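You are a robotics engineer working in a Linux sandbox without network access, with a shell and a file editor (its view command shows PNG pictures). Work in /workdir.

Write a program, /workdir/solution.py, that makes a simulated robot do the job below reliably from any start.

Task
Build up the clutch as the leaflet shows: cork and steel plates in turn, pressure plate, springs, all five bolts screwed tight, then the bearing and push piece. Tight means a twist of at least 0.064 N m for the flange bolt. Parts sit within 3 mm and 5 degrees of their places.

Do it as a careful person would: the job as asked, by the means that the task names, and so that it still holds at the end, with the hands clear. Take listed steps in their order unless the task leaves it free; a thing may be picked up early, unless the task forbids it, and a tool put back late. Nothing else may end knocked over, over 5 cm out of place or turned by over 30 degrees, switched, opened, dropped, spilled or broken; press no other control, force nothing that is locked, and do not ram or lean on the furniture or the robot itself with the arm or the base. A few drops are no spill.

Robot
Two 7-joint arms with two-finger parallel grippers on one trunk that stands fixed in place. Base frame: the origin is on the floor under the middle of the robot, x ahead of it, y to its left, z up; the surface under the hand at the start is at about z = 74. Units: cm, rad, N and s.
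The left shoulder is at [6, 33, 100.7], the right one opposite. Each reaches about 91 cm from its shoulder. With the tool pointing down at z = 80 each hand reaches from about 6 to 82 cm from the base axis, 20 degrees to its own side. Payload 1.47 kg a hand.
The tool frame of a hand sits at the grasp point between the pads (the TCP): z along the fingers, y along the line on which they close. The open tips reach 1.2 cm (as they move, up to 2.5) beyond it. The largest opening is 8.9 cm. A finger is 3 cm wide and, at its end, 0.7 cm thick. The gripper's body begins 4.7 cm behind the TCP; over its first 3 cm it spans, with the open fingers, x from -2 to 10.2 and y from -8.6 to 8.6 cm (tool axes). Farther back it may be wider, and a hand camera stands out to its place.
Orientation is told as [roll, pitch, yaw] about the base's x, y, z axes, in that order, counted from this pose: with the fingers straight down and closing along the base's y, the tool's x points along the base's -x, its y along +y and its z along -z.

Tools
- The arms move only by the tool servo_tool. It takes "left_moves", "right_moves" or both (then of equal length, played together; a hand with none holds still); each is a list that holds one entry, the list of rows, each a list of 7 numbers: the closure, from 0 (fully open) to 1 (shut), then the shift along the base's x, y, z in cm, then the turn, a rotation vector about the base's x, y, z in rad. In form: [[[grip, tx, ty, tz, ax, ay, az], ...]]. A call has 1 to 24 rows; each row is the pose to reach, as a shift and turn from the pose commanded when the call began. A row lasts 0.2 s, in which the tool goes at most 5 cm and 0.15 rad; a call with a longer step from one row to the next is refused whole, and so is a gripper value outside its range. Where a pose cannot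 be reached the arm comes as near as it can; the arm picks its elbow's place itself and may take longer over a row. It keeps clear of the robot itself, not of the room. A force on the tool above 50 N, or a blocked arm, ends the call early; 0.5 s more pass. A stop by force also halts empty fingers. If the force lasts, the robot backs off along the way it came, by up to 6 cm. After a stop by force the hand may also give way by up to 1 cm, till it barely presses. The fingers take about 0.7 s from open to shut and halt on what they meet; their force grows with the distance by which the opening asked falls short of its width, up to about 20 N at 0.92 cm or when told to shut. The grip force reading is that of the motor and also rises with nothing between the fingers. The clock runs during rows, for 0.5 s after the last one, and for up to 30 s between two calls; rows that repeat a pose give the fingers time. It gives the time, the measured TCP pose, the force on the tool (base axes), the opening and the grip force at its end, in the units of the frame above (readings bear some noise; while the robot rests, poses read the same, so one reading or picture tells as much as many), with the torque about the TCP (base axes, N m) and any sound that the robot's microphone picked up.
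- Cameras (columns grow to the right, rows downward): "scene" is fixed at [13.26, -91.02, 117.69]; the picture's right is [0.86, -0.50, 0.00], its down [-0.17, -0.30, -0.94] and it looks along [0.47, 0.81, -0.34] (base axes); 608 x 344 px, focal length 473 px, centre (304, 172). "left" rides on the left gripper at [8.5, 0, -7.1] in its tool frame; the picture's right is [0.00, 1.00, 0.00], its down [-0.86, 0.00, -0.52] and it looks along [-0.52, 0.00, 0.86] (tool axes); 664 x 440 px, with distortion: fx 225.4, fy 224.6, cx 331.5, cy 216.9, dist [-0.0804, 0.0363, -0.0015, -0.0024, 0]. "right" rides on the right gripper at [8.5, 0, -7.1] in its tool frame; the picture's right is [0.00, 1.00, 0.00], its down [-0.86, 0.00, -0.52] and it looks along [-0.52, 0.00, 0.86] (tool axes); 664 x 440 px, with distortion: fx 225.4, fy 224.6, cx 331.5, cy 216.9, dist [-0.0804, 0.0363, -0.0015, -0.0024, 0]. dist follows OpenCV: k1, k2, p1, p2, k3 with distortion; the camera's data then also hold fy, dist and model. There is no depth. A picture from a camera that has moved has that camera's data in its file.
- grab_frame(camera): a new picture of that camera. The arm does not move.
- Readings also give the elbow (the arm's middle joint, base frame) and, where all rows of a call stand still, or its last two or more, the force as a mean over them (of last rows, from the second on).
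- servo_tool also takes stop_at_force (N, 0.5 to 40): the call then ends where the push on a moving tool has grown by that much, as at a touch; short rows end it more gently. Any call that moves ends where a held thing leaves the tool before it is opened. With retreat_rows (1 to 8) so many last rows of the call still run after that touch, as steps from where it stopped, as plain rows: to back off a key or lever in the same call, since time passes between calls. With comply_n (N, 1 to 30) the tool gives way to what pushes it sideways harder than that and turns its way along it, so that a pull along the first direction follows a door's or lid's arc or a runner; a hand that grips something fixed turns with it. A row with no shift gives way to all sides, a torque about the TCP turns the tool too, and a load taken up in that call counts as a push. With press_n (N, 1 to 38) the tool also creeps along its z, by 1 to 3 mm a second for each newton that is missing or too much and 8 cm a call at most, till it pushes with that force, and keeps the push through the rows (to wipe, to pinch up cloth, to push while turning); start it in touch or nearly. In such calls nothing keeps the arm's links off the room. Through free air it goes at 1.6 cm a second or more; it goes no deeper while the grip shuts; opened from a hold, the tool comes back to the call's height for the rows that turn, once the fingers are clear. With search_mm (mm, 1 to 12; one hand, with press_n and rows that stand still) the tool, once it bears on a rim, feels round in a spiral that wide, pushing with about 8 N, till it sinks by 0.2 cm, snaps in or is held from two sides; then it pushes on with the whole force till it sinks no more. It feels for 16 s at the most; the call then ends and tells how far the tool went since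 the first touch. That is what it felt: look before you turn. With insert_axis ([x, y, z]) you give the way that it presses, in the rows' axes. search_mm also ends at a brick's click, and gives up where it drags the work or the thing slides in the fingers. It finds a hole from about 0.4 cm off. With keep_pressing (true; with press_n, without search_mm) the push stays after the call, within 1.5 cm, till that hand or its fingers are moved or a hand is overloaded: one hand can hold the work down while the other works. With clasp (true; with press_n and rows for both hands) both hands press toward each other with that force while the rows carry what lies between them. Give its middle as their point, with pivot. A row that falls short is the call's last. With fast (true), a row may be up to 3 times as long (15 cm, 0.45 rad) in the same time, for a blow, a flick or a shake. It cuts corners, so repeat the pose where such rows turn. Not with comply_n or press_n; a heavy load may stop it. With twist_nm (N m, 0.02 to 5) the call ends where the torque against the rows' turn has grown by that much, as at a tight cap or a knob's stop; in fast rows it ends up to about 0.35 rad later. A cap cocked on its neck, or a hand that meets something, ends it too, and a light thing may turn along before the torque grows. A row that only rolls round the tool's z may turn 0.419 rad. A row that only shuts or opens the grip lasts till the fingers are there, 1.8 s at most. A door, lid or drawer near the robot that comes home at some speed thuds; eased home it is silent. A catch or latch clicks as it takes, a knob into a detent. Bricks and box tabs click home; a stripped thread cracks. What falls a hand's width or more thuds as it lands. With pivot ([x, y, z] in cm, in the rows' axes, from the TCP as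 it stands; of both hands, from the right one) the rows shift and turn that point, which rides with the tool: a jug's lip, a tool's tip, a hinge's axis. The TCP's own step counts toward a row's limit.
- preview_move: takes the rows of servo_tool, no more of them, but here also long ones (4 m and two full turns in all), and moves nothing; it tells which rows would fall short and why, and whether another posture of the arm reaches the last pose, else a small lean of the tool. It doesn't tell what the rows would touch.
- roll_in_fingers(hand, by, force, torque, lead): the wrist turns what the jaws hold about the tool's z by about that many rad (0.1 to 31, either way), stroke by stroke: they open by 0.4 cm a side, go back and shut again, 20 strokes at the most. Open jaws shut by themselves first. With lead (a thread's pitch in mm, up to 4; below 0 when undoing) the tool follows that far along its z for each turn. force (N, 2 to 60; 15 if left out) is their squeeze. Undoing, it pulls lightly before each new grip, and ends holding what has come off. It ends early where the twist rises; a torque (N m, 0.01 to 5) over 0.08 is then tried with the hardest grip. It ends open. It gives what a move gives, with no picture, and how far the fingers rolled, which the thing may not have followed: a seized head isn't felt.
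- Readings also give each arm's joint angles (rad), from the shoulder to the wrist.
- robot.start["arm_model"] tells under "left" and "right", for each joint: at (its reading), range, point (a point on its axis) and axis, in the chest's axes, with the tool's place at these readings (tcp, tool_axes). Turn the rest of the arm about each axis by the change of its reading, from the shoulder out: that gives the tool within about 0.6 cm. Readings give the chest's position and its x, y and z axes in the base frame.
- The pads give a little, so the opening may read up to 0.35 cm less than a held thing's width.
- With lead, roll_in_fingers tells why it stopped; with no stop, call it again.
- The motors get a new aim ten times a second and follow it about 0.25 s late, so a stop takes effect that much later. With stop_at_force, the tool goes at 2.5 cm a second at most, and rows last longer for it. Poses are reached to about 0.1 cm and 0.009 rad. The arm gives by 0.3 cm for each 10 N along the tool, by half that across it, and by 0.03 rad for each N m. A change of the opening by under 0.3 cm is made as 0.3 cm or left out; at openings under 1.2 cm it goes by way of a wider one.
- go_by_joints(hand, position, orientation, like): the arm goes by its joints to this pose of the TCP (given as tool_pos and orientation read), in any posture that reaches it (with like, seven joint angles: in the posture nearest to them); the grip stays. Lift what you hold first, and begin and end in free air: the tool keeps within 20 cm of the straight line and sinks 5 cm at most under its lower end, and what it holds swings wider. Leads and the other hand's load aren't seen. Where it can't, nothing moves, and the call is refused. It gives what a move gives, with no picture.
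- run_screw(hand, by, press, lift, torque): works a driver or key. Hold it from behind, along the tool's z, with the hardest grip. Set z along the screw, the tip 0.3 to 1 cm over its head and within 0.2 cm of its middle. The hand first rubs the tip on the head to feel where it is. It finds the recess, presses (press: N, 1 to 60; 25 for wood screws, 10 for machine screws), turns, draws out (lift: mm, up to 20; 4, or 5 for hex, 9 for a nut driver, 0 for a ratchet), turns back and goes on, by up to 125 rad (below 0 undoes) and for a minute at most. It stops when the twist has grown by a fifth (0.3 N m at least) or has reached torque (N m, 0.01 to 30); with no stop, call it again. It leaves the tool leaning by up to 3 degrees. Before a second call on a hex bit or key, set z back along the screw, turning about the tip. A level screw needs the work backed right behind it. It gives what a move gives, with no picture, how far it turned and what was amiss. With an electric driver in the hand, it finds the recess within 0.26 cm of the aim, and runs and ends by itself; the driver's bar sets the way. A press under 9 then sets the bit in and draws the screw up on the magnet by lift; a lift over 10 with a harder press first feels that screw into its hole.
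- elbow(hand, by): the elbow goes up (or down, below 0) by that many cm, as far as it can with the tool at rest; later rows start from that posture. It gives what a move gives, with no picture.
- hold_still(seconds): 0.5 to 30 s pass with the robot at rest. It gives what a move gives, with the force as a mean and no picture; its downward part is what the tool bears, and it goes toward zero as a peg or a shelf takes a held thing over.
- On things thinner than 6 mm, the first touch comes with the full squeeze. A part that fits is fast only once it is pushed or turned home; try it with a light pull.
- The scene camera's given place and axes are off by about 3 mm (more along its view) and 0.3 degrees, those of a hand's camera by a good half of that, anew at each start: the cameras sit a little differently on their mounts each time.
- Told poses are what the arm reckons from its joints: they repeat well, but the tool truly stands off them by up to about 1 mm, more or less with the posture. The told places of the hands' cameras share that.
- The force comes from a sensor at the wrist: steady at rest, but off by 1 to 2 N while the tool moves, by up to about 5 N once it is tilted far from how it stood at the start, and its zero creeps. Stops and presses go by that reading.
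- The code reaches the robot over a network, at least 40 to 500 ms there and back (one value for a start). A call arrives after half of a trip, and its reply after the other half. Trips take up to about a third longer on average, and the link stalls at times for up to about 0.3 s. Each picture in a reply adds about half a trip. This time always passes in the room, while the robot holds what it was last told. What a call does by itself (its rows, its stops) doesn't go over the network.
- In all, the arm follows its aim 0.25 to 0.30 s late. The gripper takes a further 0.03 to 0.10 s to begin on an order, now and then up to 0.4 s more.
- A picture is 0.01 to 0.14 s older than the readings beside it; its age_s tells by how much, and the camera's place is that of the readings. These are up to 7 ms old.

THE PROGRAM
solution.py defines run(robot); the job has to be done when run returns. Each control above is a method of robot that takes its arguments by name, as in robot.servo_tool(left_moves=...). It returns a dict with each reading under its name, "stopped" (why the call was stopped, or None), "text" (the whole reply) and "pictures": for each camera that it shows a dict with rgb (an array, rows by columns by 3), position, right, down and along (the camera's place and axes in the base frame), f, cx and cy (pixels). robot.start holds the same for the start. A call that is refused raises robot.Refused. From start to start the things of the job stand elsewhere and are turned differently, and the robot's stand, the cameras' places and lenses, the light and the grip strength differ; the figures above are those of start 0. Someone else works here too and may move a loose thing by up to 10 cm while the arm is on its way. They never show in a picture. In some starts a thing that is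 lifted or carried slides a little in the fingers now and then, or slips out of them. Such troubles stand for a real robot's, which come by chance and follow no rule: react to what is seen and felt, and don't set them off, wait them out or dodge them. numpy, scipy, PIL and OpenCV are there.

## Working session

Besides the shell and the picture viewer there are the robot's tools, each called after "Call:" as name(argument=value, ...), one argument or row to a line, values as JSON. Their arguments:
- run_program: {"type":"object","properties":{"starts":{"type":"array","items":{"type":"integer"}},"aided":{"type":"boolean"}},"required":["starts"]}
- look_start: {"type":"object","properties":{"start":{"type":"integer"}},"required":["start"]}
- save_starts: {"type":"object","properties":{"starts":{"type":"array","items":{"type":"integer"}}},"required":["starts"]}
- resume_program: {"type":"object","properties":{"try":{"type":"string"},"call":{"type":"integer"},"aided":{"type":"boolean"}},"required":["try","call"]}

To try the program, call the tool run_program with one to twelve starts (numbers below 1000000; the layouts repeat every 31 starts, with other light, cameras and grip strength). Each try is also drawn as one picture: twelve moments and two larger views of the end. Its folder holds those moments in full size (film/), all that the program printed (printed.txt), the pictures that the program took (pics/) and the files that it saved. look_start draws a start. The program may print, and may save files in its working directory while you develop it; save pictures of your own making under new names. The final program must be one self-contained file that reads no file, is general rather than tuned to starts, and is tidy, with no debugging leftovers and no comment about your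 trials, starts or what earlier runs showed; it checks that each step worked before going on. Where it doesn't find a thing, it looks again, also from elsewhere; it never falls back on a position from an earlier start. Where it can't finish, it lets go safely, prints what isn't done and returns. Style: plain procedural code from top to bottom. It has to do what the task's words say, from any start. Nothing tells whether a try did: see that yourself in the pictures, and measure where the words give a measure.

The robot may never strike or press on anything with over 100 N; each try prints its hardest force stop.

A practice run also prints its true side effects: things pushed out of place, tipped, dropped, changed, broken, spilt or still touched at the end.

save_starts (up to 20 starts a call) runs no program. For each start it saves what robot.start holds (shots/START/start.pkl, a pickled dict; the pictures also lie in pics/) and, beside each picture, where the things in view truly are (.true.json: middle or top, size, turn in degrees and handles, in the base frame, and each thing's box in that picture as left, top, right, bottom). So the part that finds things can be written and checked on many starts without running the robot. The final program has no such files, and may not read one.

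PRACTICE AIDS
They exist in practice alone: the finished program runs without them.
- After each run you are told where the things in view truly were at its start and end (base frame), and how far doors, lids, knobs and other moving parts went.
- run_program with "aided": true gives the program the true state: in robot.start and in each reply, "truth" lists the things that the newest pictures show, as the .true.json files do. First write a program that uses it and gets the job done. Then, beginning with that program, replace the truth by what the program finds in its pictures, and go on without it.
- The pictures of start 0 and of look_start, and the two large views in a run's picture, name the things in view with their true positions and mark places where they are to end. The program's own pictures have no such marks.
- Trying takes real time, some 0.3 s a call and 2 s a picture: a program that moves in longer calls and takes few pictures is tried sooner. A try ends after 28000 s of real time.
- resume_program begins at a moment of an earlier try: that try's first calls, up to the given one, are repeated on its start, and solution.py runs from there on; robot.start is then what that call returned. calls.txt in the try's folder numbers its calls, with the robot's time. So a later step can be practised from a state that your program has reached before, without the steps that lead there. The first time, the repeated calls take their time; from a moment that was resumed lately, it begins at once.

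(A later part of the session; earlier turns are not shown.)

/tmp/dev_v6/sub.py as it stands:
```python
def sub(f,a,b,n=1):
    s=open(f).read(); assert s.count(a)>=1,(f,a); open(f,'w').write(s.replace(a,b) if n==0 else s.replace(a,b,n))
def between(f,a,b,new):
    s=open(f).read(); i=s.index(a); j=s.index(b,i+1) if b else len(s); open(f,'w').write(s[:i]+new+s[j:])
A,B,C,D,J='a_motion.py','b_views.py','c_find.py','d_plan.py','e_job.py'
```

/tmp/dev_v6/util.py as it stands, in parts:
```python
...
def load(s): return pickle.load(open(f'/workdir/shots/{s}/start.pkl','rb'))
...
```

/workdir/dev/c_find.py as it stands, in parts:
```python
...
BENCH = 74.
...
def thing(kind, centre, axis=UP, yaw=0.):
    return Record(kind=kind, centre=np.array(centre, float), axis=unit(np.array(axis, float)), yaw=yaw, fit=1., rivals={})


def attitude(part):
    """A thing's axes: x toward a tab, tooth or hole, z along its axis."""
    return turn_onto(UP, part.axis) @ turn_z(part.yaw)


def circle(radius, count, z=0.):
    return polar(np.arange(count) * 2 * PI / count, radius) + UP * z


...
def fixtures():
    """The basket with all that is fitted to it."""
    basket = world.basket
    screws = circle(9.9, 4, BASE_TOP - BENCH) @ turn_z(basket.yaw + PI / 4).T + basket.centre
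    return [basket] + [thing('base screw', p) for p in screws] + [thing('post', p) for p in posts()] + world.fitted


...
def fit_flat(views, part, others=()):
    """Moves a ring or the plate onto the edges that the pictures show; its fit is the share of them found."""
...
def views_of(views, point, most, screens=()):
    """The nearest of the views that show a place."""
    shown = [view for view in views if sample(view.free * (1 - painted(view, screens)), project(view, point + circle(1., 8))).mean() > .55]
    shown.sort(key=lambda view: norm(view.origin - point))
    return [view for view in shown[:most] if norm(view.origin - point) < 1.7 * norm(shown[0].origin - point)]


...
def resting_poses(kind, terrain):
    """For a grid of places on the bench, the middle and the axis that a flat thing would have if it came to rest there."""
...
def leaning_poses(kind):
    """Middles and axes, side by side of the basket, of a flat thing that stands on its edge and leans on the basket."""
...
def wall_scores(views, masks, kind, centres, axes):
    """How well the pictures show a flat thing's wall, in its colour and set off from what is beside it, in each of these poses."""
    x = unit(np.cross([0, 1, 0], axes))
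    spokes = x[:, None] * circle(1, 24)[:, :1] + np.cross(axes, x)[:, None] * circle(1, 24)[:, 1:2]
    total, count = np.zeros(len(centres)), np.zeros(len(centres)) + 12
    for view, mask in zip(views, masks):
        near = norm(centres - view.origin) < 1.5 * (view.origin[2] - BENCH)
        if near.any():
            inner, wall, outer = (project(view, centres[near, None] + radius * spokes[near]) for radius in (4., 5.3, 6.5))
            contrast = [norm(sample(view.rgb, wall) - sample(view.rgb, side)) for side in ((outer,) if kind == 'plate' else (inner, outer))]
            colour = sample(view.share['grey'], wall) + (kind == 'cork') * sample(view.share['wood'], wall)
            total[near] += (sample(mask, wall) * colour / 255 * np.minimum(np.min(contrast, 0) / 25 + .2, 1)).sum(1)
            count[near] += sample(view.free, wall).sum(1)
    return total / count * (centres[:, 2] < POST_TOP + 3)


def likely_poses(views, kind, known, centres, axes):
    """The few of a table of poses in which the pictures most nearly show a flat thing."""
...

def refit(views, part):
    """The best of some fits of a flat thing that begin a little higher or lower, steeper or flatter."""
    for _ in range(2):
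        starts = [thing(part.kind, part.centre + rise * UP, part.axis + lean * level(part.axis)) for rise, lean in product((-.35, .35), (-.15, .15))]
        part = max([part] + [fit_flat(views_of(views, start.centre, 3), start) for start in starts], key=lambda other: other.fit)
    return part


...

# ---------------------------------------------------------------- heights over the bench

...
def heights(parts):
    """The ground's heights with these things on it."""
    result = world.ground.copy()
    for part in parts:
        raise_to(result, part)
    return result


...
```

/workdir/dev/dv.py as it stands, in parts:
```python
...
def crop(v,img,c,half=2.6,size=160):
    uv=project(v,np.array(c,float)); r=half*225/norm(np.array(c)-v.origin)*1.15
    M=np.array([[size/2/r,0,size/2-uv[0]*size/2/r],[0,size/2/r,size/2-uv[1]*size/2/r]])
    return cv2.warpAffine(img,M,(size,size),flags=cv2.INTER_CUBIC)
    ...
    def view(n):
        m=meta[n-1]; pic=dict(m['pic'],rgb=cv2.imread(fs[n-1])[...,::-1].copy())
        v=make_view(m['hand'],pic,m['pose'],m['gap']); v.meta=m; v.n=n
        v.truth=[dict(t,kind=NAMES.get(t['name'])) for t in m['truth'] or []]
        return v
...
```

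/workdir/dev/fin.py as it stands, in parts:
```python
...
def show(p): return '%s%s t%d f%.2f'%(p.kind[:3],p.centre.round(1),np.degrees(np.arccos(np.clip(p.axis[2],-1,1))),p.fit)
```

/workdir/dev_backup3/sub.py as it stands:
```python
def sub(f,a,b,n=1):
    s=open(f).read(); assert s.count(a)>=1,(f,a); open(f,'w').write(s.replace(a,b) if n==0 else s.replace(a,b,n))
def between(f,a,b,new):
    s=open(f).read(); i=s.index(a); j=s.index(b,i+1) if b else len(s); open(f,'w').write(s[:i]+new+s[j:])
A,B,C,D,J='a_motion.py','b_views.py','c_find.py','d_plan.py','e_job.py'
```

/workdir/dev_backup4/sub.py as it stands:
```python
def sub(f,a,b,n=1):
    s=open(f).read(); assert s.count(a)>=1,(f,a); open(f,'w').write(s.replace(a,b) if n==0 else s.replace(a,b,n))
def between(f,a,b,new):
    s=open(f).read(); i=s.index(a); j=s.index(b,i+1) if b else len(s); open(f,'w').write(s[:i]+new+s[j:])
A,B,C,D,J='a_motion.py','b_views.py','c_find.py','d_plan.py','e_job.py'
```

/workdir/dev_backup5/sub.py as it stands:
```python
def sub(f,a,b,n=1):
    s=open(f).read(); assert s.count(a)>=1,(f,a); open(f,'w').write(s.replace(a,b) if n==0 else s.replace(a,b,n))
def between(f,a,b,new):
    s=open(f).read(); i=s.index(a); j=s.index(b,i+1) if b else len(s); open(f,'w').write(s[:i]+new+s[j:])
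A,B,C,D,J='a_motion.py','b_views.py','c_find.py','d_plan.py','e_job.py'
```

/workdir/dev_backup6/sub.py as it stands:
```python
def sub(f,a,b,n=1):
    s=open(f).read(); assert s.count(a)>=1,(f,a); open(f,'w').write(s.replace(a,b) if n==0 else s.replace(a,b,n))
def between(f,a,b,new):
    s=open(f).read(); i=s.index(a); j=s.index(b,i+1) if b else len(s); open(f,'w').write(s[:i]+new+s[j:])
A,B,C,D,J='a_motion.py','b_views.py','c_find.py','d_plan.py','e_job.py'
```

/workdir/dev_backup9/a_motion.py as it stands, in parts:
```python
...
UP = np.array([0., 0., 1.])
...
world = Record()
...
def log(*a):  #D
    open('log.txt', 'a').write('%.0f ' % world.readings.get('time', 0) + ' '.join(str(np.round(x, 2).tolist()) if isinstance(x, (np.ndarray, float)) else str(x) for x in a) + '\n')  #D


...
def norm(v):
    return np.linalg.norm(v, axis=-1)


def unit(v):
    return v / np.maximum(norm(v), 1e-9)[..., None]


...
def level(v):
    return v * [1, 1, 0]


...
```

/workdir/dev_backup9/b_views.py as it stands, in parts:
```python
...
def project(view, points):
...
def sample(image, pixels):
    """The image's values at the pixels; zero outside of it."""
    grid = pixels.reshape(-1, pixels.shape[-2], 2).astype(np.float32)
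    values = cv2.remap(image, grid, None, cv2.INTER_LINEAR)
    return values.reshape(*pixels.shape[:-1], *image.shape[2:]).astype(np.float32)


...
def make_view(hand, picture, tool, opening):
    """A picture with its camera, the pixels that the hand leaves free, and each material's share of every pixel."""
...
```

Call:
run_program(
  starts=[112,113,116,119,121,123],
  aided=true,
)

```text
start 112: the program ran to its end; ended at 129 s after 71 calls; force stops 0; side effects: none; picture: runs/034_start112/film.png
truly, at the start (base frame, cm): cork friction plate middle [45.6, 6.6, 75.5], turned -88.0 degrees; steel clutch plate middle [52.4, -34.7, 75.5], turned -77.0 degrees; cork friction plate middle [45.0, 22.6, 75.5], turned -62.0 degrees; steel clutch plate middle [53.0, -50.6, 75.5], turned -55.0 degrees; cork friction plate middle [71.5, 4.0, 75.5], turned -38.0 degrees; steel clutch plate middle [71.3, -51.2, 75.5], turned -38.0 degrees; cork friction plate middle [71.5, 20.0, 75.5], turned -12.0 degrees; pressure plate middle [71.5, -34.0, 75.6], turned -73.0 degrees; clutch spring middle [63.5, -0.9, 74.7], turned -71.0 degrees; clutch spring middle [78.8, -45.5, 75.6], turned -43.0 degrees; clutch spring middle [45.7, -24.6, 75.6], turned 55.0 degrees; clutch spring middle [59.5, -5.3, 75.6], turned 40.0 degrees; clutch spring middle [46.3, -4.5, 75.6], turned 86.0 degrees; release bearing middle [77.0, 8.8, 75.2], turned -76.0 degrees; push piece middle [77.0, -19.0, 75.4], turned -90.0 degrees; flange bolt middle [69.0, -7.0, 75.5], turned -90.0 degrees
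truly, at the end (base frame, cm): cork friction plate middle [45.6, 6.6, 75.5], turned -88.0 degrees; steel clutch plate middle [52.3, -34.5, 75.5], turned -77.0 degrees; cork friction plate middle [45.0, 22.6, 75.5], turned -62.0 degrees; steel clutch plate middle [53.0, -50.6, 75.5], turned -55.0 degrees; cork friction plate middle [71.5, 4.0, 75.5], turned -38.0 degrees; steel clutch plate middle [71.3, -51.2, 75.5], turned -38.0 degrees; cork friction plate middle [71.5, 20.0, 75.5], turned -12.0 degrees; pressure plate middle [71.5, -34.0, 75.6], turned -73.0 degrees; clutch spring middle [63.5, -0.9, 74.7], turned -71.0 degrees; clutch spring middle [78.8, -45.5, 75.6], turned -43.0 degrees; clutch spring middle [45.7, -24.6, 75.6], turned 55.0 degrees; clutch spring middle [59.5, -5.3, 75.6], turned 40.0 degrees; clutch spring middle [46.3, -4.5, 75.6], turned 86.0 degrees; release bearing middle [77.0, 8.8, 75.2], turned -76.0 degrees; push piece middle [77.0, -19.0, 75.4], turned -90.0 degrees; flange bolt middle [69.0, -7.0, 75.5], turned -90.0 degrees
Setback: the steel slipped out
Not done: cork, steel, cork, steel, cork, steel, cork, plate, spring, spring, spring, spring, spring, bolt, bolt, bolt, bolt, bolt, bearing, push piece

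start 113: the program ran to its end; ended at 325 s after 217 calls; force stops 1, the hardest at 50 N; side effects: none; picture: runs/034_start113/film.png
truly, at the start (base frame, cm): cork friction plate middle [41.4, 2.1, 75.5], turned -106.0 degrees; steel clutch plate middle [53.8, -35.1, 75.5], turned -93.0 degrees; cork friction plate middle [45.7, 17.5, 75.5], turned -80.0 degrees; steel clutch plate middle [49.8, -50.6, 75.5], turned -71.0 degrees; cork friction plate middle [71.5, 4.0, 75.5], turned -38.0 degrees; steel clutch plate middle [78.2, -49.8, 75.5], turned -19.0 degrees; cork friction plate middle [71.5, 20.0, 75.5], turned -12.0 degrees; pressure plate middle [70.1, -34.9, 75.6], turned -87.0 degrees; clutch spring middle [81.1, 11.7, 75.6], turned 88.0 degrees; clutch spring middle [64.6, 8.3, 75.6], turned 32.0 degrees; clutch spring middle [59.2, -33.7, 77.2], turned -88.0 degrees; clutch spring middle [61.5, -30.5, 75.6], turned 80.0 degrees; clutch spring middle [48.9, -49.8, 76.1], turned 129.0 degrees; release bearing middle [41.3, -17.5, 74.5], turned 93.0 degrees; push piece middle [65.9, -20.3, 75.2], turned -172.0 degrees; flange bolt middle [58.0, -1.0, 74.9], turned 23.0 degrees
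truly, at the end (base frame, cm): cork friction plate middle [41.4, 2.1, 75.5], turned -106.0 degrees; steel clutch plate middle [53.8, -35.1, 75.5], turned -93.0 degrees; cork friction plate middle [45.7, 17.5, 75.5], turned -80.0 degrees; steel clutch plate middle [49.8, -50.6, 75.5], turned -71.0 degrees; cork friction plate middle [71.5, 4.0, 75.5], turned -38.0 degrees; steel clutch plate middle [36.4, -14.8, 74.1], turned -42.0 degrees; cork friction plate middle [71.5, 20.0, 75.5], turned -12.0 degrees; pressure plate middle [70.1, -34.9, 75.6], turned -87.0 degrees; clutch spring middle [81.1, 11.7, 75.6], turned 88.0 degrees; clutch spring middle [64.6, 8.3, 75.6], turned 32.0 degrees; clutch spring middle [59.2, -33.7, 77.2], turned -88.0 degrees; clutch spring middle [61.5, -30.5, 75.6], turned 80.0 degrees; clutch spring middle [48.9, -49.8, 76.1], turned 129.0 degrees; release bearing middle [42.4, -18.3, 74.5], turned 108.0 degrees; push piece middle [65.9, -20.3, 75.2], turned -172.0 degrees; flange bolt middle [58.0, -1.0, 74.9], turned 23.0 degrees
The clutch is built up.

start 116: the program ran to its end; ended at 329 s after 222 calls; force stops 0; side effects: none; picture: runs/034_start116/film.png
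truly, at the start (base frame, cm): cork friction plate middle [50.2, 7.3, 75.5], turned -87.0 degrees; steel clutch plate middle [48.9, -35.5, 75.5], turned -73.0 degrees; cork friction plate middle [49.3, 23.3, 75.5], turned -61.0 degrees; steel clutch plate middle [50.7, -51.4, 75.5], turned -51.0 degrees; cork friction plate middle [71.5, 4.5, 75.5], turned -36.0 degrees; steel clutch plate middle [77.1, -49.8, 75.5], turned -8.0 degrees; cork friction plate middle [71.0, 20.5, 75.5], turned -10.0 degrees; pressure plate middle [71.5, -34.0, 75.6], turned -73.0 degrees; clutch spring middle [76.0, -22.1, 77.0], turned -11.0 degrees; clutch spring middle [71.4, -4.0, 75.5], turned 54.0 degrees; clutch spring middle [53.8, -29.2, 74.7], turned 91.0 degrees; clutch spring middle [52.1, -38.3, 77.1], turned -78.0 degrees; clutch spring middle [76.4, -8.6, 77.0], turned 100.0 degrees; release bearing middle [69.6, 15.9, 76.2], turned 167.0 degrees; push piece middle [41.0, -14.1, 75.2], turned 17.0 degrees; flange bolt middle [69.0, -7.0, 75.5], turned -90.0 degrees
truly, at the end (base frame, cm): cork friction plate middle [50.4, 7.3, 75.5], turned -86.0 degrees; steel clutch plate middle [48.9, -35.5, 75.5], turned -73.0 degrees; cork friction plate middle [49.3, 23.3, 75.5], turned -60.0 degrees; steel clutch plate middle [43.0, -3.5, 74.1], turned -64.0 degrees; cork friction plate middle [71.5, 4.5, 75.5], turned -36.0 degrees; steel clutch plate middle [77.1, -49.8, 75.5], turned -8.0 degrees; cork friction plate middle [71.0, 20.5, 75.5], turned -10.0 degrees; pressure plate middle [71.5, -34.0, 75.6], turned -73.0 degrees; clutch spring middle [71.4, -4.0, 75.5], turned 54.0 degrees; clutch spring middle [53.8, -29.2, 74.7], turned 91.0 degrees; clutch spring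 middle [52.1, -38.3, 77.1], turned -78.0 degrees; clutch spring middle [76.4, -8.6, 77.0], turned 100.0 degrees; release bearing middle [69.6, 15.9, 76.2], turned 167.0 degrees; push piece middle [41.0, -14.1, 75.2], turned 17.0 degrees; flange bolt middle [69.0, -7.0, 75.5], turned -90.0 degrees; flange bolt middle [69.0, -11.0, 75.5], turned -90.0 degrees
The clutch is built up.

start 119: the program ran to its end; ended at 341 s after 218 calls; force stops 0; side effects: none; picture: runs/034_start119/film.png
truly, at the start (base frame, cm): cork friction plate middle [49.6, 10.1, 75.5], turned -96.0 degrees; steel clutch plate middle [50.5, -28.8, 75.5], turned -93.0 degrees; cork friction plate middle [51.2, 26.1, 75.5], turned -70.0 degrees; steel clutch plate middle [46.6, -44.3, 75.5], turned -71.0 degrees; cork friction plate middle [70.9, 11.7, 75.5], turned -33.0 degrees; steel clutch plate middle [73.1, -45.2, 75.5], turned -31.0 degrees; cork friction plate middle [69.6, 27.6, 75.5], turned -7.0 degrees; pressure plate middle [66.5, -30.2, 75.6], turned -92.0 degrees; clutch spring middle [55.8, 17.4, 74.7], turned 147.0 degrees; clutch spring middle [59.0, 0.5, 75.6], turned 2.0 degrees; clutch spring middle [48.4, -37.8, 75.2], turned 75.0 degrees; clutch spring middle [71.3, -9.2, 77.0], turned 48.0 degrees; clutch spring middle [51.7, 5.5, 77.3], turned -85.0 degrees; release bearing middle [75.6, -2.0, 75.9], turned 54.0 degrees; push piece middle [47.1, -12.3, 75.2], turned 137.0 degrees; flange bolt middle [69.0, -2.0, 75.5], turned -90.0 degrees
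truly, at the end (base frame, cm): cork friction plate middle [49.7, 10.2, 75.5], turned -96.0 degrees; steel clutch plate middle [42.2, -1.8, 74.1], turned 100.0 degrees; cork friction plate middle [51.2, 26.1, 75.5], turned -70.0 degrees; steel clutch plate middle [46.6, -44.3, 75.5], turned -71.0 degrees; cork friction plate middle [70.9, 11.7, 75.5], turned -33.0 degrees; steel clutch plate middle [73.1, -45.2, 75.5], turned -31.0 degrees; cork friction plate middle [69.6, 27.6, 75.5], turned -7.0 degrees; pressure plate middle [66.5, -30.2, 75.6], turned -92.0 degrees; clutch spring middle [55.8, 17.4, 74.7], turned 147.0 degrees; clutch spring middle [59.0, 0.5, 75.6], turned 2.0 degrees; clutch spring middle [48.4, -37.8, 75.2], turned 75.0 degrees; clutch spring middle [71.3, -9.2, 77.0], turned 48.0 degrees; clutch spring middle [51.7, 5.5, 77.3], turned -85.0 degrees; release bearing middle [75.6, -2.0, 75.9], turned 54.0 degrees; push piece middle [47.1, -12.3, 75.2], turned 137.0 degrees; flange bolt middle [69.0, -2.0, 75.5], turned -90.0 degrees
The clutch is built up.

start 121: the program ran to its end; ended at 324 s after 212 calls; force stops 1, the hardest at 50 N; side effects: none; picture: runs/034_start121/film.png
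truly, at the start (base frame, cm): cork friction plate middle [60.3, 2.3, 75.5], turned -90.0 degrees; steel clutch plate middle [51.1, -34.9, 75.5], turned -60.0 degrees; cork friction plate middle [60.3, 18.3, 75.5], turned -64.0 degrees; steel clutch plate middle [56.2, -50.0, 75.5], turned -38.0 degrees; cork friction plate middle [76.5, 4.0, 75.5], turned -38.0 degrees; steel clutch plate middle [83.3, -51.2, 75.5], turned -32.0 degrees; cork friction plate middle [76.5, 20.0, 75.5], turned -12.0 degrees; pressure plate middle [76.1, -34.3, 75.6], turned -79.0 degrees; clutch spring middle [76.0, 28.6, 74.7], turned -64.0 degrees; clutch spring middle [76.5, 17.5, 75.2], turned -35.0 degrees; clutch spring middle [59.3, -42.8, 74.7], turned 146.0 degrees; clutch spring middle [55.1, -4.8, 74.7], turned -69.0 degrees; clutch spring middle [62.0, -25.7, 74.7], turned -178.0 degrees; release bearing middle [75.8, 1.8, 75.0], turned 84.0 degrees; push piece middle [70.6, -10.5, 75.2], turned 105.0 degrees; flange bolt middle [43.6, -4.4, 74.9], turned 116.0 degrees
truly, at the end (base frame, cm): cork friction plate middle [60.3, 2.3, 75.5], turned -90.0 degrees; steel clutch plate middle [49.0, 1.5, 74.1], turned -66.0 degrees; cork friction plate middle [60.3, 18.3, 75.5], turned -64.0 degrees; steel clutch plate middle [56.2, -50.0, 75.5], turned -38.0 degrees; cork friction plate middle [76.5, 4.0, 75.5], turned -38.0 degrees; steel clutch plate middle [83.3, -51.2, 75.5], turned -32.0 degrees; cork friction plate middle [76.5, 20.0, 75.5], turned -12.0 degrees; pressure plate middle [76.1, -34.3, 75.6], turned -79.0 degrees; clutch spring middle [59.3, -42.8, 74.7], turned 146.0 degrees; clutch spring middle [55.1, -4.8, 74.7], turned -69.0 degrees; clutch spring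 middle [62.0, -25.7, 74.7], turned -178.0 degrees; release bearing middle [75.8, 1.8, 75.0], turned 84.0 degrees; push piece middle [70.6, -10.5, 75.2], turned 105.0 degrees; flange bolt middle [43.6, -4.4, 74.9], turned 116.0 degrees; flange bolt middle [74.0, -11.0, 75.5], turned -90.0 degrees; flange bolt middle [74.0, -15.0, 75.5], turned -90.0 degrees
The clutch is built up.

start 123: the program ran to its end; ended at 340 s after 215 calls; force stops 1, the hardest at 50 N; side effects: none; picture: runs/034_start123/film.png
truly, at the start (base frame, cm): cork friction plate middle [57.6, 16.1, 75.5], turned -82.0 degrees; steel clutch plate middle [57.5, -24.6, 75.5], turned -80.0 degrees; cork friction plate middle [55.4, 31.9, 75.5], turned -56.0 degrees; steel clutch plate middle [57.3, -40.6, 75.5], turned -58.0 degrees; cork friction plate middle [75.9, 16.6, 75.5], turned -31.0 degrees; steel clutch plate middle [73.3, -40.8, 75.5], turned -36.0 degrees; cork friction plate middle [73.9, 32.4, 75.5], turned -5.0 degrees; pressure plate middle [76.5, -24.0, 75.6], turned -73.0 degrees; clutch spring middle [60.2, 7.3, 74.7], turned -173.0 degrees; clutch spring middle [74.6, 30.8, 75.2], turned -148.0 degrees; clutch spring middle [69.6, -10.0, 75.5], turned 165.0 degrees; clutch spring middle [65.5, -40.2, 74.7], turned 91.0 degrees; clutch spring middle [65.5, -44.2, 75.6], turned 99.0 degrees; release bearing middle [46.3, 4.7, 74.5], turned 90.0 degrees; push piece middle [70.9, -2.1, 75.2], turned 124.0 degrees; flange bolt middle [60.0, -14.9, 74.8], turned -94.0 degrees
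truly, at the end (base frame, cm): cork friction plate middle [57.6, 16.1, 75.5], turned -82.0 degrees; steel clutch plate middle [57.5, -24.6, 75.5], turned -80.0 degrees; cork friction plate middle [55.4, 31.9, 75.5], turned -56.0 degrees; steel clutch plate middle [57.3, -40.6, 75.5], turned -58.0 degrees; cork friction plate middle [75.9, 16.6, 75.5], turned -31.0 degrees; steel clutch plate middle [43.6, -2.6, 74.1], turned -25.0 degrees; cork friction plate middle [73.9, 32.4, 75.5], turned -5.0 degrees; pressure plate middle [76.5, -24.0, 75.6], turned -73.0 degrees; clutch spring middle [60.2, 7.3, 74.7], turned -173.0 degrees; clutch spring middle [74.6, 30.8, 75.2], turned -148.0 degrees; clutch spring middle [69.6, -10.0, 75.5], turned 165.0 degrees; clutch spring middle [65.5, -40.2, 74.7], turned 91.0 degrees; clutch spring middle [65.5, -44.2, 75.6], turned 99.0 degrees; release bearing middle [46.3, 4.7, 74.5], turned 90.0 degrees; push piece middle [70.9, -2.1, 75.2], turned 124.0 degrees; flange bolt middle [60.0, -14.9, 74.8], turned -94.0 degrees
The clutch is built up.
```

```bash
cd /workdir/runs; grep -h -E "TRIAL|CRASH|Error" 034_start*/log.txt | cut -d' ' -f2- | sort -k5,5n -k3,3n | cut -c1-130; awk '{print}' /tmp/t6.log | awk '$1==121' | head -12;  awk '$1!=121{ for(i=7;i<=14;i++) if($i+0>m[i]) m[i]=$i+0 } END{for(i=7;i<=14;i++) printf "%s ", m[i]; print ""}' /tmp/t6.log;  awk '$1!=121{printf "%s ", $5}' /tmp/t6.log
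```

```text
TRIAL drag top [2.0, -2.7, 0.0] of [2.79, -2.86, 0.0]
TRIAL drag top [2.3, -2.4, 0.0] of [2.53, -3.1, 0.0]
TRIAL drag top [2.4, -2.3, 0.0] of [2.76, -2.9, 0.0]
TRIAL drag top [2.6, -2.2, 0.0] of [2.94, -2.72, 0.0]
TRIAL drag top [2.4, -2.1, 0.0] of [2.87, -2.79, 0.0]
TRIAL drag hole [1.9, -1.7, 0.0] of [2.67, -2.98, 0.0]
TRIAL drag hole [0.9, -1.6, 0.0] of [2.23, -3.32, 0.0]
TRIAL drag hole [1.5, -1.3, 0.0] of [2.73, -2.92, 0.0]
TRIAL drag hole [0.9, -1.1, 0.0] of [2.59, -3.05, 0.0]
TRIAL drag hole [1.0, -0.9, 0.0] of [2.58, -3.06, 0.0]
TRIAL F 6 lean 0 final 0 roll -0.08 f 2.2 1.7 gap 0.0 0.0 z 74.1 tilt 0 moved 0.63 no
TRIAL F 6 lean 0 final 0 roll -0.08 f 2.6 1.3 gap 0.0 0.0 z 74.1 tilt 0 moved 0.95 no
TRIAL F 6 lean 0 final 0 roll 0 f 2.0 4.0 gap 0.0 0.0 z 74.1 tilt 0 moved 0.3 no
TRIAL F 6 lean 0 final 0 roll 0 f 2.4 5.1 gap 0.0 0.0 z 74.1 tilt 0 moved 0.1 no
TRIAL F 6 lean 0 final 0 roll 0.08 f 2.8 1.4 gap 0.0 0.0 z 74.1 tilt 0 moved 0.5 no
TRIAL F 6 lean 0 final 1.15 roll -0.08 f 4.3 3.0 gap 1.15 1.13 z 74.1 tilt 0 moved 0.0 no
TRIAL F 6 lean 0 final 1.15 roll 0 f 2.4 4.8 gap 1.12 1.12 z 74.1 tilt 0 moved 0.1 no
TRIAL F 18 lean 0 final 0 roll -0.08 f 7.8 5.7 gap 0.0 0.0 z 74.1 tilt 0 moved 0.73 no
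TRIAL F 18 lean 0 final 0 roll 0 f 9.8 11.2 gap 0.0 0.0 z 74.1 tilt 0 moved 0.3 no
TRIAL F 18 lean 0 final 1.15 roll 0 f 11.2 14.3 gap 1.13 1.13 z 74.1 tilt 0 moved 0.1 no
TRIAL F 18 lean 0 final 1.15 roll 0.08 f 6.9 6.4 gap 1.15 1.15 z 74.1 tilt 0 moved 0.1 no
TRIAL F 34 lean 0 final 0 roll 0 f 18.0 18.7 gap 0.0 0.0 z 74.1 tilt 0 moved 0.36 no
TRIAL F 34 lean 0 final 0 roll 0.08 f 11.5 0.7 gap 0.0 0.0 z 74.1 tilt 0 moved 0.2 no
TRIAL F 34 lean 0 final 0 roll 0.08 f 12.8 14.1 gap 0.0 0.0 z 74.1 tilt 0 moved 0.22 no
TRIAL F 34 lean 0 final 1.15 roll -0.08 f 16.3 14.4 gap 1.16 1.16 z 74.1 tilt 0 moved 0.28 no
TRIAL F 34 lean 0 final 1.15 roll 0 f 17.5 1.6 gap 1.13 1.13 z 74.1 tilt 0 moved 0.51 no
TRIAL F 34 lean 0 final 1.15 roll 0.08 f 18.6 19.9 gap 1.33 1.21 z 74.1 tilt 0 moved 0.1 no
TRIAL F 6 lean 0.2 final 0 roll -0.08 f 2.0 1.1 gap 0.0 0.0 z 74.1 tilt 0 moved 0.51 no
TRIAL F 6 lean 0.2 final 0 roll -0.08 f 2.3 0.0 gap 0.0 0.0 z 74.1 tilt 0 moved 0.76 no
TRIAL F 6 lean 0.2 final 0 roll -0.08 f 2.6 1.2 gap 0.0 0.0 z 74.1 tilt 0 moved 0.42 no
TRIAL F 6 lean 0.2 final 0 roll 0.08 f 4.2 1.7 gap 0.0 0.0 z 74.1 tilt 0 moved 0.71 no
TRIAL F 6 lean 0.2 final 1.15 roll -0.08 f 2.3 1.9 gap 1.19 1.16 z 74.1 tilt 0 moved 0.0 no
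TRIAL F 6 lean 0.2 final 1.15 roll 0 f 2.3 1.6 gap 1.12 1.12 z 74.1 tilt 0 moved 0.0 no
TRIAL F 6 lean 0.2 final 1.15 roll 0 f 2.6 0.5 gap 1.22 1.22 z 74.1 tilt 0 moved 0.1 no
TRIAL F 6 lean 0.2 final 1.15 roll 0 f 2.9 2.9 gap 1.13 1.13 z 74.1 tilt 0 moved 0.22 no
TRIAL F 6 lean 0.2 final 1.15 roll 0 f 3.4 3.4 gap 1.13 1.15 z 74.1 tilt 0 moved 0.1 no
TRIAL F 6 lean 0.2 final 1.15 roll 0.08 f 1.8 1.6 gap 1.08 1.12 z 74.1 tilt 0 moved 0.0 no
TRIAL F 6 lean 0.2 final 1.15 roll 0.08 f 3.3 2.1 gap 1.07 1.13 z 74.1 tilt 0 moved 0.0 no
TRIAL F 18 lean 0.2 final 0 roll -0.08 f 7.9 7.0 gap 0.0 0.0 z 74.1 tilt 0 moved 0.5 no
TRIAL F 18 lean 0.2 final 0 roll 0 f 9.6 9.9 gap 0.0 0.0 z 74.1 tilt 0 moved 0.41 no
TRIAL F 18 lean 0.2 final 1.15 roll 0.08 f 10.6 10.7 gap 1.25 1.13 z 74.1 tilt 0 moved 0.0 no
TRIAL F 18 lean 0.2 final 1.15 roll 0.08 f 5.4 5.5 gap 1.12 1.12 z 74.1 tilt 0 moved 0.1 no
TRIAL F 34 lean 0.2 final 0 roll -0.08 f 10.5 12.6 gap 0.0 0.0 z 74.1 tilt 0 moved 0.1 no
TRIAL F 34 lean 0.2 final 0 roll -0.08 f 13.5 17.5 gap 0.0 0.0 z 74.1 tilt 0 moved 0.58 no
TRIAL F 34 lean 0.2 final 0 roll -0.08 f 15.9 12.7 gap 0.0 0.0 z 74.1 tilt 0 moved 0.63 no
TRIAL F 34 lean 0.2 final 0 roll 0 f 12.6 0.5 gap 0.0 0.0 z 74.1 tilt 0 moved 0.58 no
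TRIAL F 34 lean 0.2 final 0 roll 0 f 14.8 15.7 gap 0.0 0.0 z 74.1 tilt 0 moved 0.64 no
TRIAL F 34 lean 0.2 final 0 roll 0 f 26.8 10.9 gap 0.0 0.0 z 74.1 tilt 0 moved 0.28 no
TRIAL F 34 lean 0.2 final 0 roll 0.08 f 11.0 12.4 gap 0.0 0.0 z 74.1 tilt 0 moved 0.32 no
TRIAL F 34 lean 0.2 final 0 roll 0.08 f 11.2 12.5 gap 0.0 0.0 z 74.1 tilt 0 moved 0.51 no
TRIAL F 34 lean 0.2 final 1.15 roll 0 f 18.8 2.1 gap 1.48 1.16 z 74.1 tilt 0 moved 0.1 no
TRIAL F 34 lean 0.2 final 1.15 roll 0.08 f 10.5 1.0 gap 1.21 1.21 z 74.1 tilt 0 moved 0.32 no
TRIAL F 34 lean 0.2 final 1.15 roll 0.08 f 12.8 15.2 gap 1.2 1.15 z 74.1 tilt 0 moved 0.1 no
TRIAL F 34 lean 0.2 final 1.15 roll 0.08 f 9.4 13.0 gap 1.19 1.19 z 74.1 tilt 0 moved 0.0 no
TRIAL F 34 lean 0.2 final 1.15 roll 0.08 f 9.7 11.9 gap 1.22 1.22 z 74.1 tilt 0 moved 0.1 no
TRIAL F 6 lean 0.5 final 0 roll 0 f 2.4 2.5 gap 1.04 1.04 z 76.5 tilt 0 moved 0.1 OK
TRIAL F 6 lean 0.5 final 0 roll 0 f 2.7 4.3 gap 0.0 0.0 z 74.1 tilt 0 moved 0.32 no
TRIAL F 6 lean 0.5 final 0 roll 0 f 2.9 4.5 gap 0.0 0.0 z 74.1 tilt 0 moved 0.22 no
TRIAL F 6 lean 0.5 final 1.15 roll -0.08 f 2.5 1.4 gap 1.12 1.12 z 74.1 tilt 0 moved 0.1 no
TRIAL F 6 lean 0.5 final 1.15 roll -0.08 f 2.6 1.9 gap 1.12 1.12 z 74.1 tilt 0 moved 0.0 no
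TRIAL F 6 lean 0.5 final 1.15 roll 0.08 f 2.4 1.7 gap 1.22 1.15 z 74.1 tilt 0 moved 0.1 no
TRIAL F 18 lean 0.5 final 0 roll -0.08 f 6.3 7.1 gap 0.0 0.0 z 74.1 tilt 0 moved 0.0 no
TRIAL F 18 lean 0.5 final 0 roll -0.08 f 7.7 7.1 gap 0.0 0.0 z 74.1 tilt 0 moved 0.22 no
TRIAL F 18 lean 0.5 final 0 roll 0.08 f 6.3 6.9 gap 0.0 0.0 z 74.1 tilt 0 moved 0.0 no
TRIAL F 18 lean 0.5 final 1.15 roll -0.08 f 10.2 8.5 gap 1.15 1.15 z 74.1 tilt 0 moved 0.1 no
TRIAL F 18 lean 0.5 final 1.15 roll -0.08 f 8.9 6.5 gap 0.7 1.12 z 74.1 tilt 0 moved 0.5 no
TRIAL F 34 lean 0.5 final 0 roll -0.08 f 14.8 13.4 gap 0.0 0.0 z 74.1 tilt 0 moved 0.58 no
TRIAL F 34 lean 0.5 final 0 roll 0 f 15.6 13.9 gap 1.04 1.04 z 75.7 tilt 0 moved 0.14 OK
TRIAL F 34 lean 0.5 final 1.15 roll 0 f 16.7 12.5 gap 1.04 1.16 z 74.1 tilt 0 moved 0.1 no
TRIAL F 34 lean 0.5 final 1.15 roll 0 f 21.2 20.7 gap 1.02 1.12 z 74.1 tilt 0 moved 0.14 no
TRIAL F 34 lean 0.5 final 1.15 roll 0.08 f 23.9 22.9 gap 1.29 1.2 z 74.1 tilt 0 moved 0.22 no
TRIAL F 6 lean 0.8 final 0 roll 0 f 2.2 2.5 gap 1.04 0.0 z 74.1 tilt 0 moved 0.95 no
TRIAL F 6 lean 0.8 final 1.15 roll 0.08 f 2.0 2.0 gap 1.21 1.21 z 74.1 tilt 0 moved 0.0 no
TRIAL F 6 lean 0.8 final 1.15 roll 0.08 f 3.0 2.7 gap 1.22 1.15 z 74.1 tilt 0 moved 0.32 no
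TRIAL F 6 lean 0.8 final 1.15 roll 0.08 f 3.6 2.8 gap 1.13 1.13 z 74.1 tilt 0 moved 0.1 no
TRIAL F 18 lean 0.8 final 0 roll -0.08 f 10.1 9.3 gap 0.0 0.0 z 74.1 tilt 0 moved 0.32 no
TRIAL F 18 lean 0.8 final 0 roll 0 f 10.0 9.5 gap 0.0 0.0 z 74.1 tilt 0 moved 0.2 no
TRIAL F 18 lean 0.8 final 0 roll 0 f 10.7 8.7 gap 1.04 1.04 z 76.2 tilt 0 moved 0.0 OK
TRIAL F 18 lean 0.8 final 0 roll 0 f 12.0 12.3 gap 1.03 1.03 z 76.2 tilt 0 moved 0.14 OK
TRIAL F 18 lean 0.8 final 0 roll 0.08 f 11.3 9.5 gap 0.0 0.0 z 74.1 tilt 0 moved 1.0 no
TRIAL F 18 lean 0.8 final 0 roll 0.08 f 9.6 8.4 gap 0.0 0.0 z 74.1 tilt 0 moved 0.51 no
TRIAL F 34 lean 0.8 final 0 roll -0.08 f 15.3 13.9 gap 0.0 0.0 z 74.1 tilt 0 moved 1.0 no
TRIAL F 34 lean 0.8 final 0 roll -0.08 f 17.8 17.3 gap 0.0 0.0 z 74.1 tilt 0 moved 0.4 no
TRIAL F 34 lean 0.8 final 0 roll 0 f 24.1 22.5 gap 1.02 1.02 z 75.7 tilt 0 moved 0.22 OK
TRIAL F 34 lean 0.8 final 1.15 roll -0.08 f 20.8 18.2 gap 1.02 1.12 z 74.1 tilt 0 moved 0.36 no
121 79 102.8 wall 0.77 hub 0.00 0.00 0.00 rim 0.08 0.00 out 0.00
121 99 122.7 wall 0.00 hub 0.00 0.00 0.00 rim 0.08 0.00 out 0.00
121 129 160.0 wall 0.62 hub 0.00 0.00 0.00 rim 0.08 0.00 out 0.00
121 149 182.2 wall 0.00 hub 0.00 0.00 0.00 rim 0.08 0.00 out 0.00
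121 209 269.8 wall 0.06 hub 0.08 0.12 0.00 rim 0.12 0.04 out 0.04
121 231 301.8 wall 0.40 hub 0.08 0.21 0.00 rim 0.29 0.25 out 0.40
121 250 326.4 wall 0.08 hub 0.23 0.19 0.00 rim 0.19 0.15 out 0.08
121 252 327.6 wall 0.08 hub 0.23 0.19 0.00 rim 0.19 0.15 out 0.08
121 300 396.7 wall 0.08 hub 0.23 0.19 0.00 rim 0.19 0.12 out 0.06
121 347 463.7 wall 0.06 hub 0.19 0.19 0.00 rim 0.19 0.15 out 0.08
121 391 531.6 wall 0.06 hub 0.21 0.19 0.00 rim 0.19 0.15 out 0.08
121 437 598.2 wall 0.06 hub 0.21 0.19 0.00 rim 0.19 0.15 out 0.10
 0.04   0.1 0.02  0.12 
0.77 0.00 0.69 0.00 0.92 0.00 0.88 0.00 0.00 0.88 0.00 0.65 0.00 0.75 0.00 0.88 0.00 0.00 0.94 0.00 0.69 0.00 0.65 0.00 0.85 0.00 0.79 0.00 0.62 0.00 0.79 0.00 0.83 0.00 0.00 0.81 0.00 0.62 0.00 0.75 0.00 0.81 0.00 0.00 0.00 0.85 0.00 0.85 0.00 0.58 0.00 0.88 0.00 0.00 0.00 0.85 0.00 0.73 0.00 0.67 0.00 0.88 0.00 0.00 0.77 0.00 0.65 0.00 0.62 0.17 0.00 0.00 0.83 0.00 0.00 0.00 0.83 0.00 0.75 0.00 0.79 0.00 0.88 0.00 0.00 0.83 0.00 0.67 0.00 0.69 0.00 0.85 0.00 0.00 0.71 0.00 0.60 0.00 0.79 0.00 0.85 0.00 
```

```bash
cd /workdir/dev; export OMP_NUM_THREADS=1; awk '$1!=121 && ($7+$8+$9+$12+$14>0.03 || ($5>0 && $5<0.55))' /tmp/t6.log | head; cat > /tmp/t7.py <<'E'
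import sys; sys.path.insert(0,'/workdir/dev')
from fin import *
import pickle,zlib
CASES=[]
for s,kind,times in ((113,'cork',[159]),(113,'steel',[486]),(115,'steel',[287,364,445]),(121,'steel',[270,345,425]),(122,'steel',[285,860,935])):
    run='/workdir/runs/033_start%d'%s
    meta=pickle.load(open(run+'/meta.pkl','rb'))
    files=[f for f in sorted(glob.glob(run+'/pics/*.png'),key=lambda f:int(f.split('/')[-1].split('_')[0])) if int(f.split('/')[-1].split('_')[0])>0]
    assert len(files)==len(meta),(len(files),len(meta))
    import __main__; __main__.Record=Record
    st=pickle.loads(zlib.decompress(open(run+'/state_0.pkl','rb').read()))
    vars(world).update(st)
    for t in times:
        k=max(i for i,m in enumerate(meta) if m['name']=='survey_views' and m['time']<=t+8); j=k
        while meta[j-1]['name']=='survey_views' and k-j<15: j-=1
        V=[make_view(m['hand'],dict(m['pic'],rgb=cv2.imread(f)[...,::-1].copy()),m['pose'],m['gap']) for m,f in zip(meta[j:k+1],files[j:k+1])]
        T=[x for m in meta[j:k+1] for x in m['truth'] or [] if kind in x['name'] and 25<x['tilt']<155]
        V=views_of(V,world.basket.centre+5*UP,7)
        print(s,kind,t,meta[j]['time'],len(V),T and (T[0]['centre'],T[0]['tilt']))
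        CASES.append((s,kind,t,world.basket,V,np.array(T[0]['centre']) if T else None))
pickle.dump(CASES,open('/tmp/lean.pkl','wb'))
ims=[crop(v,v.rgb[...,::-1],c[3].centre+5*UP,13,220) for c in CASES[:11:2] for v in (c[4]*2)[:5]]
cv2.imwrite('/workdir/view/a.png',np.vstack([np.hstack(ims[i:i+5]) for i in range(0,len(ims),5)]))
E
python /tmp/t7.py
```

```text
113 95 119.2 wall 0.88 hub 0.00 0.00 0.00 rim 0.04 0.00 out 0.12
118 506 740.0 wall 0.00 hub 0.00 0.04 0.00 rim 0.00 0.00 out 0.00
119 258 343.7 wall 0.17 hub 0.00 0.00 0.00 rim 0.04 0.00 out 0.00
113 cork 159 117.2 7 ([63.1, -15.4, 79.5], 43)
113 steel 486 438.4 7 ([63.4, -11.7, 78.5], 50)
115 steel 287 240.0 7 ([56.4, -7.5, 78.1], 43)
115 steel 364 322.1 6 ([56.4, -7.5, 78.1], 43)
115 steel 445 395.8 7 ([56.4, -7.5, 78.1], 43)
121 steel 270 224.9 7 ([67.9, -20.2, 78.3], 37)
121 steel 345 301.3 7 ([67.9, -20.2, 78.3], 37)
121 steel 425 379.1 7 ([67.9, -20.2, 78.3], 37)
122 steel 285 242.4 7 ([62.1, -22.0, 78.5], 49)
122 steel 860 816.0 7 ([58.9, -22.4, 78.4], 47)
122 steel 935 901.0 7 ([58.9, -22.4, 78.4], 47)
```

View /workdir/view/a.png

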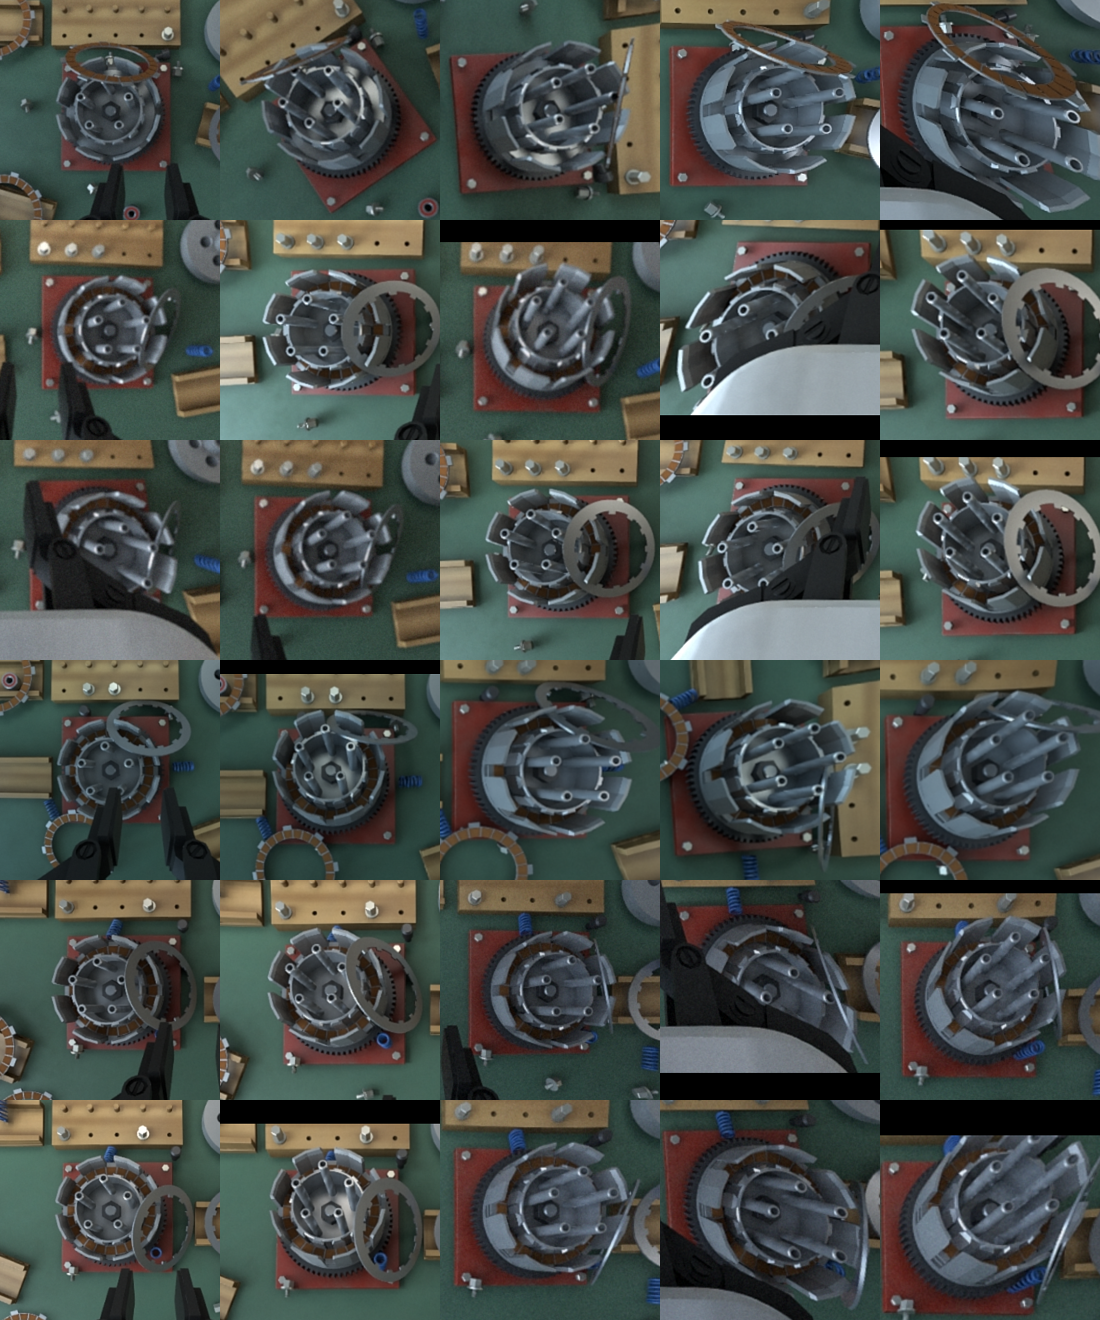

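```bash
cd /workdir/dev; export OMP_NUM_THREADS=1; cat > /tmp/ed3.py <<'E'
import sys; sys.path.insert(0,'/workdir/dev')
from sub import *
sub(C,"""        near = norm(centres - view.origin) < 1.5 * (view.origin[2] - BENCH)
        if near.any():""","""        sight = view.origin - centres
        near = (norm(sight) < 1.5 * (view.origin[2] - BENCH)) & ((unit(sight) * axes).sum(1) > .45)
        if near.any():""")
between(C,'def refit(','# ---------------------------------------------------------------- heights over the bench','''def fit_face(views, part):
    """Fits a flat thing in the nearest pictures that show its face. It fits badly if its wall has the wrong colour."""
    views = views_of([view for view in views if unit(view.origin - part.centre) @ part.axis > .4], part.centre, 3)
    if views:
        wall = circle(5.3, 48) @ attitude(fit_flat(views, part)).T + part.centre
        brown = max(np.mean(sample(cv2.add(view.share['wood'], view.share['red']), project(view, wall)) > 100) for view in views)
    part.fit *= bool(views) and (brown > .3) == (part.kind == 'cork')
    return part


def refit(views, part):
    """The best of some fits of a flat thing that begin a little higher or lower, steeper or flatter."""
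    for _ in range(2):
        starts = [thing(part.kind, part.centre + rise * UP, part.axis + lean * level(part.axis)) for rise, lean in product((-.35, .35), (-.15, .15))]
        part = max([part] + [fit_face(views, start) for start in starts], key=lambda other: other.fit)
    return part


def find_fallen(views, kind, known):
    """A ring or the plate that lies anyhow, on other things or on the basket, or None."""
    seeds = likely_poses(views, kind, known, *resting_poses(kind, heights(fixtures() + known)))
    seeds += likely_poses(views_of(views, world.basket.centre + 5 * UP, 7), kind, known, *leaning_poses(kind))
    found = sorted((fit_face(views, seed) for seed in seeds + [thing(kind, world.basket.centre + UP * 6.7)]), key=lambda part: -part.fit)
    found = [refit(views, part) if rank < 3 and part.axis[2] < .98 else part for rank, part in enumerate(found)]
    log('  candidates', kind, *['%s t%d f%.2f' % (part.centre.round(1), np.degrees(np.arccos(min(part.axis[2], 1))), part.fit) for part in found[:5]])  #D
    taken = [other.centre for other in known] + [world.basket.centre + UP * 4.4]
    return max((part for part in found if part.fit > .62 and norm(taken - part.centre).min() > 1.5), key=lambda part: part.fit, default=None)


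''')
E
python /tmp/ed3.py; cat > /tmp/t8.py <<'E'
import sys; sys.path.insert(0,'/workdir/dev')
from fin import *
import pickle,zlib,time
import __main__; __main__.Record=Record
for s,kind,t,b,V,c in pickle.load(open('/tmp/lean.pkl','rb')):
    vars(world).update(pickle.loads(zlib.decompress(open('/workdir/runs/033_start%d/state_0.pkl'%s,'rb').read())))
    t0=time.time(); f=find_fallen(V,kind,world.parts)
    print('==',s,kind,t,f and show(f),c,round(time.time()-t0))
E
timeout 150 python /tmp/t8.py | cut -c1-190
```

```text
  candidates cork [ 56.2 -15.1  80.8] t1 f0.00 [ 57.1 -14.7  80.8] t1 f0.00 [ 57.  -12.4  80.9] t36 f0.00 [ 54.7 -14.9  81.2] t18 f0.00 [ 56.5 -15.6  80.7] t0 f0.00
== 113 cork 159 None [ 63.1 -15.4  79.5] 8
  candidates steel [ 56.4 -13.1  81.3] t18 f0.46 [ 55.4 -10.4  81.2] t71 f0.47 [ 54.7 -11.7  80. ] t58 f0.49 [ 53.9 -17.2  79.4] t70 f0.43 [ 52.9 -14.4  80.2] t51 f0.43
== 113 steel 486 None [ 63.4 -11.7  78.5] 11
  candidates steel [56.4 -7.5 78. ] t43 f0.87 [56.4 -7.6 78.2] t44 f0.87 [56.1 -0.6 80.8] t0 f0.48 [53.9  2.1 79.4] t70 f0.44 [55.2  2.8 79.1] t64 f0.44
== 115 steel 287 ste[56.4 -7.6 78.2] t44 f0.87 [56.4 -7.5 78.1] 9
  candidates steel [56.3 -7.6 78.2] t43 f0.82 [56.2 -1.8 81.4] t18 f0.44 [54.1  2.1 79.7] t59 f0.44 [52.4 -0.2 79. ] t66 f0.44 [55.8  2.1 79.6] t57 f0.43
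== 115 steel 364 ste[56.3 -7.6 78.2] t43 f0.82 [56.4 -7.5 78.1] 9
  candidates steel [56.4 -7.5 78.2] t43 f0.97 [56.4 -7.5 78.2] t43 f0.97 [52.8  2.2 80.3] t73 f0.45 [54.   2.4 80.4] t71 f0.43 [55.2  2.2 79.7] t56 f0.43
== 115 steel 445 ste[56.4 -7.5 78.2] t43 f0.97 [56.4 -7.5 78.1] 9
  candidates steel [ 87.5 -23.2  83. ] t43 f0.44 [ 62.8 -11.9  79.7] t48 f0.44 [ 87.4 -25.9  83. ] t48 f0.43 [ 59.3 -15.1  81.2] t17 f0.42 [ 60.1 -11.8  80.9] t44 f0.42
== 121 steel 270 None [ 67.9 -20.2  78.3] 7
  candidates steel [ 60.9 -15.7  80.8] t0 f0.42 [ 59.5 -15.   81.1] t21 f0.40 [ 59.7 -13.7  79.4] t49 f0.40 [ 59.6 -18.3  79.5] t72 f0.39 [ 58.2 -15.8  79.9] t60 f0.39
== 121 steel 345 None [ 67.9 -20.2  78.3] 8
  candidates steel [ 61.6 -14.6  80.9] t1 f0.45 [ 60.4 -12.6  79.9] t63 f0.41 [ 58.9 -13.6  80.9] t22 f0.39 [ 60.9 -13.1  81.7] t13 f0.39 [ 62.9 -18.3  79. ] t49 f0.38
== 121 steel 425 None [ 67.9 -20.2  78.3] 8
  candidates steel [ 62.1 -22.   78.4] t48 f0.86 [ 59.8 -11.8  79.2] t64 f0.53 [ 62.2 -11.7  79.8] t49 f0.50 [ 59.1 -14.4  79.8] t59 f0.45 [ 57.6 -15.2  79.3] t72 f0.44
== 122 steel 285 ste[ 62.1 -22.   78.4] t48 f0.86 [ 62.1 -22.   78.5] 10
  candidates steel [ 58.9 -22.4  78.3] t47 f0.90 [ 58.9 -22.4  78.3] t47 f0.90 [ 58.8 -12.8  80.3] t50 f0.51 [ 60.4 -12.4  80. ] t65 f0.50 [ 60.9 -11.3  80. ] t64 f0.48
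== 122 steel 860 ste[ 58.9 -22.4  78.3] t47 f0.90 [ 58.9 -22.4  78.4] 9
  candidates steel [ 58.9 -22.4  78.3] t47 f0.89 [ 58.9 -22.4  78.3] t47 f0.89 [ 61.  -11.6  81. ] t67 f0.52 [ 58.6 -13.3  79.4] t70 f0.47 [ 59.6 -11.8  79.7] t59 f0.46
== 122 steel 935 ste[ 58.9 -22.4  78.3] t47 f0.89 [ 58.9 -22.4  78.4] 8
```

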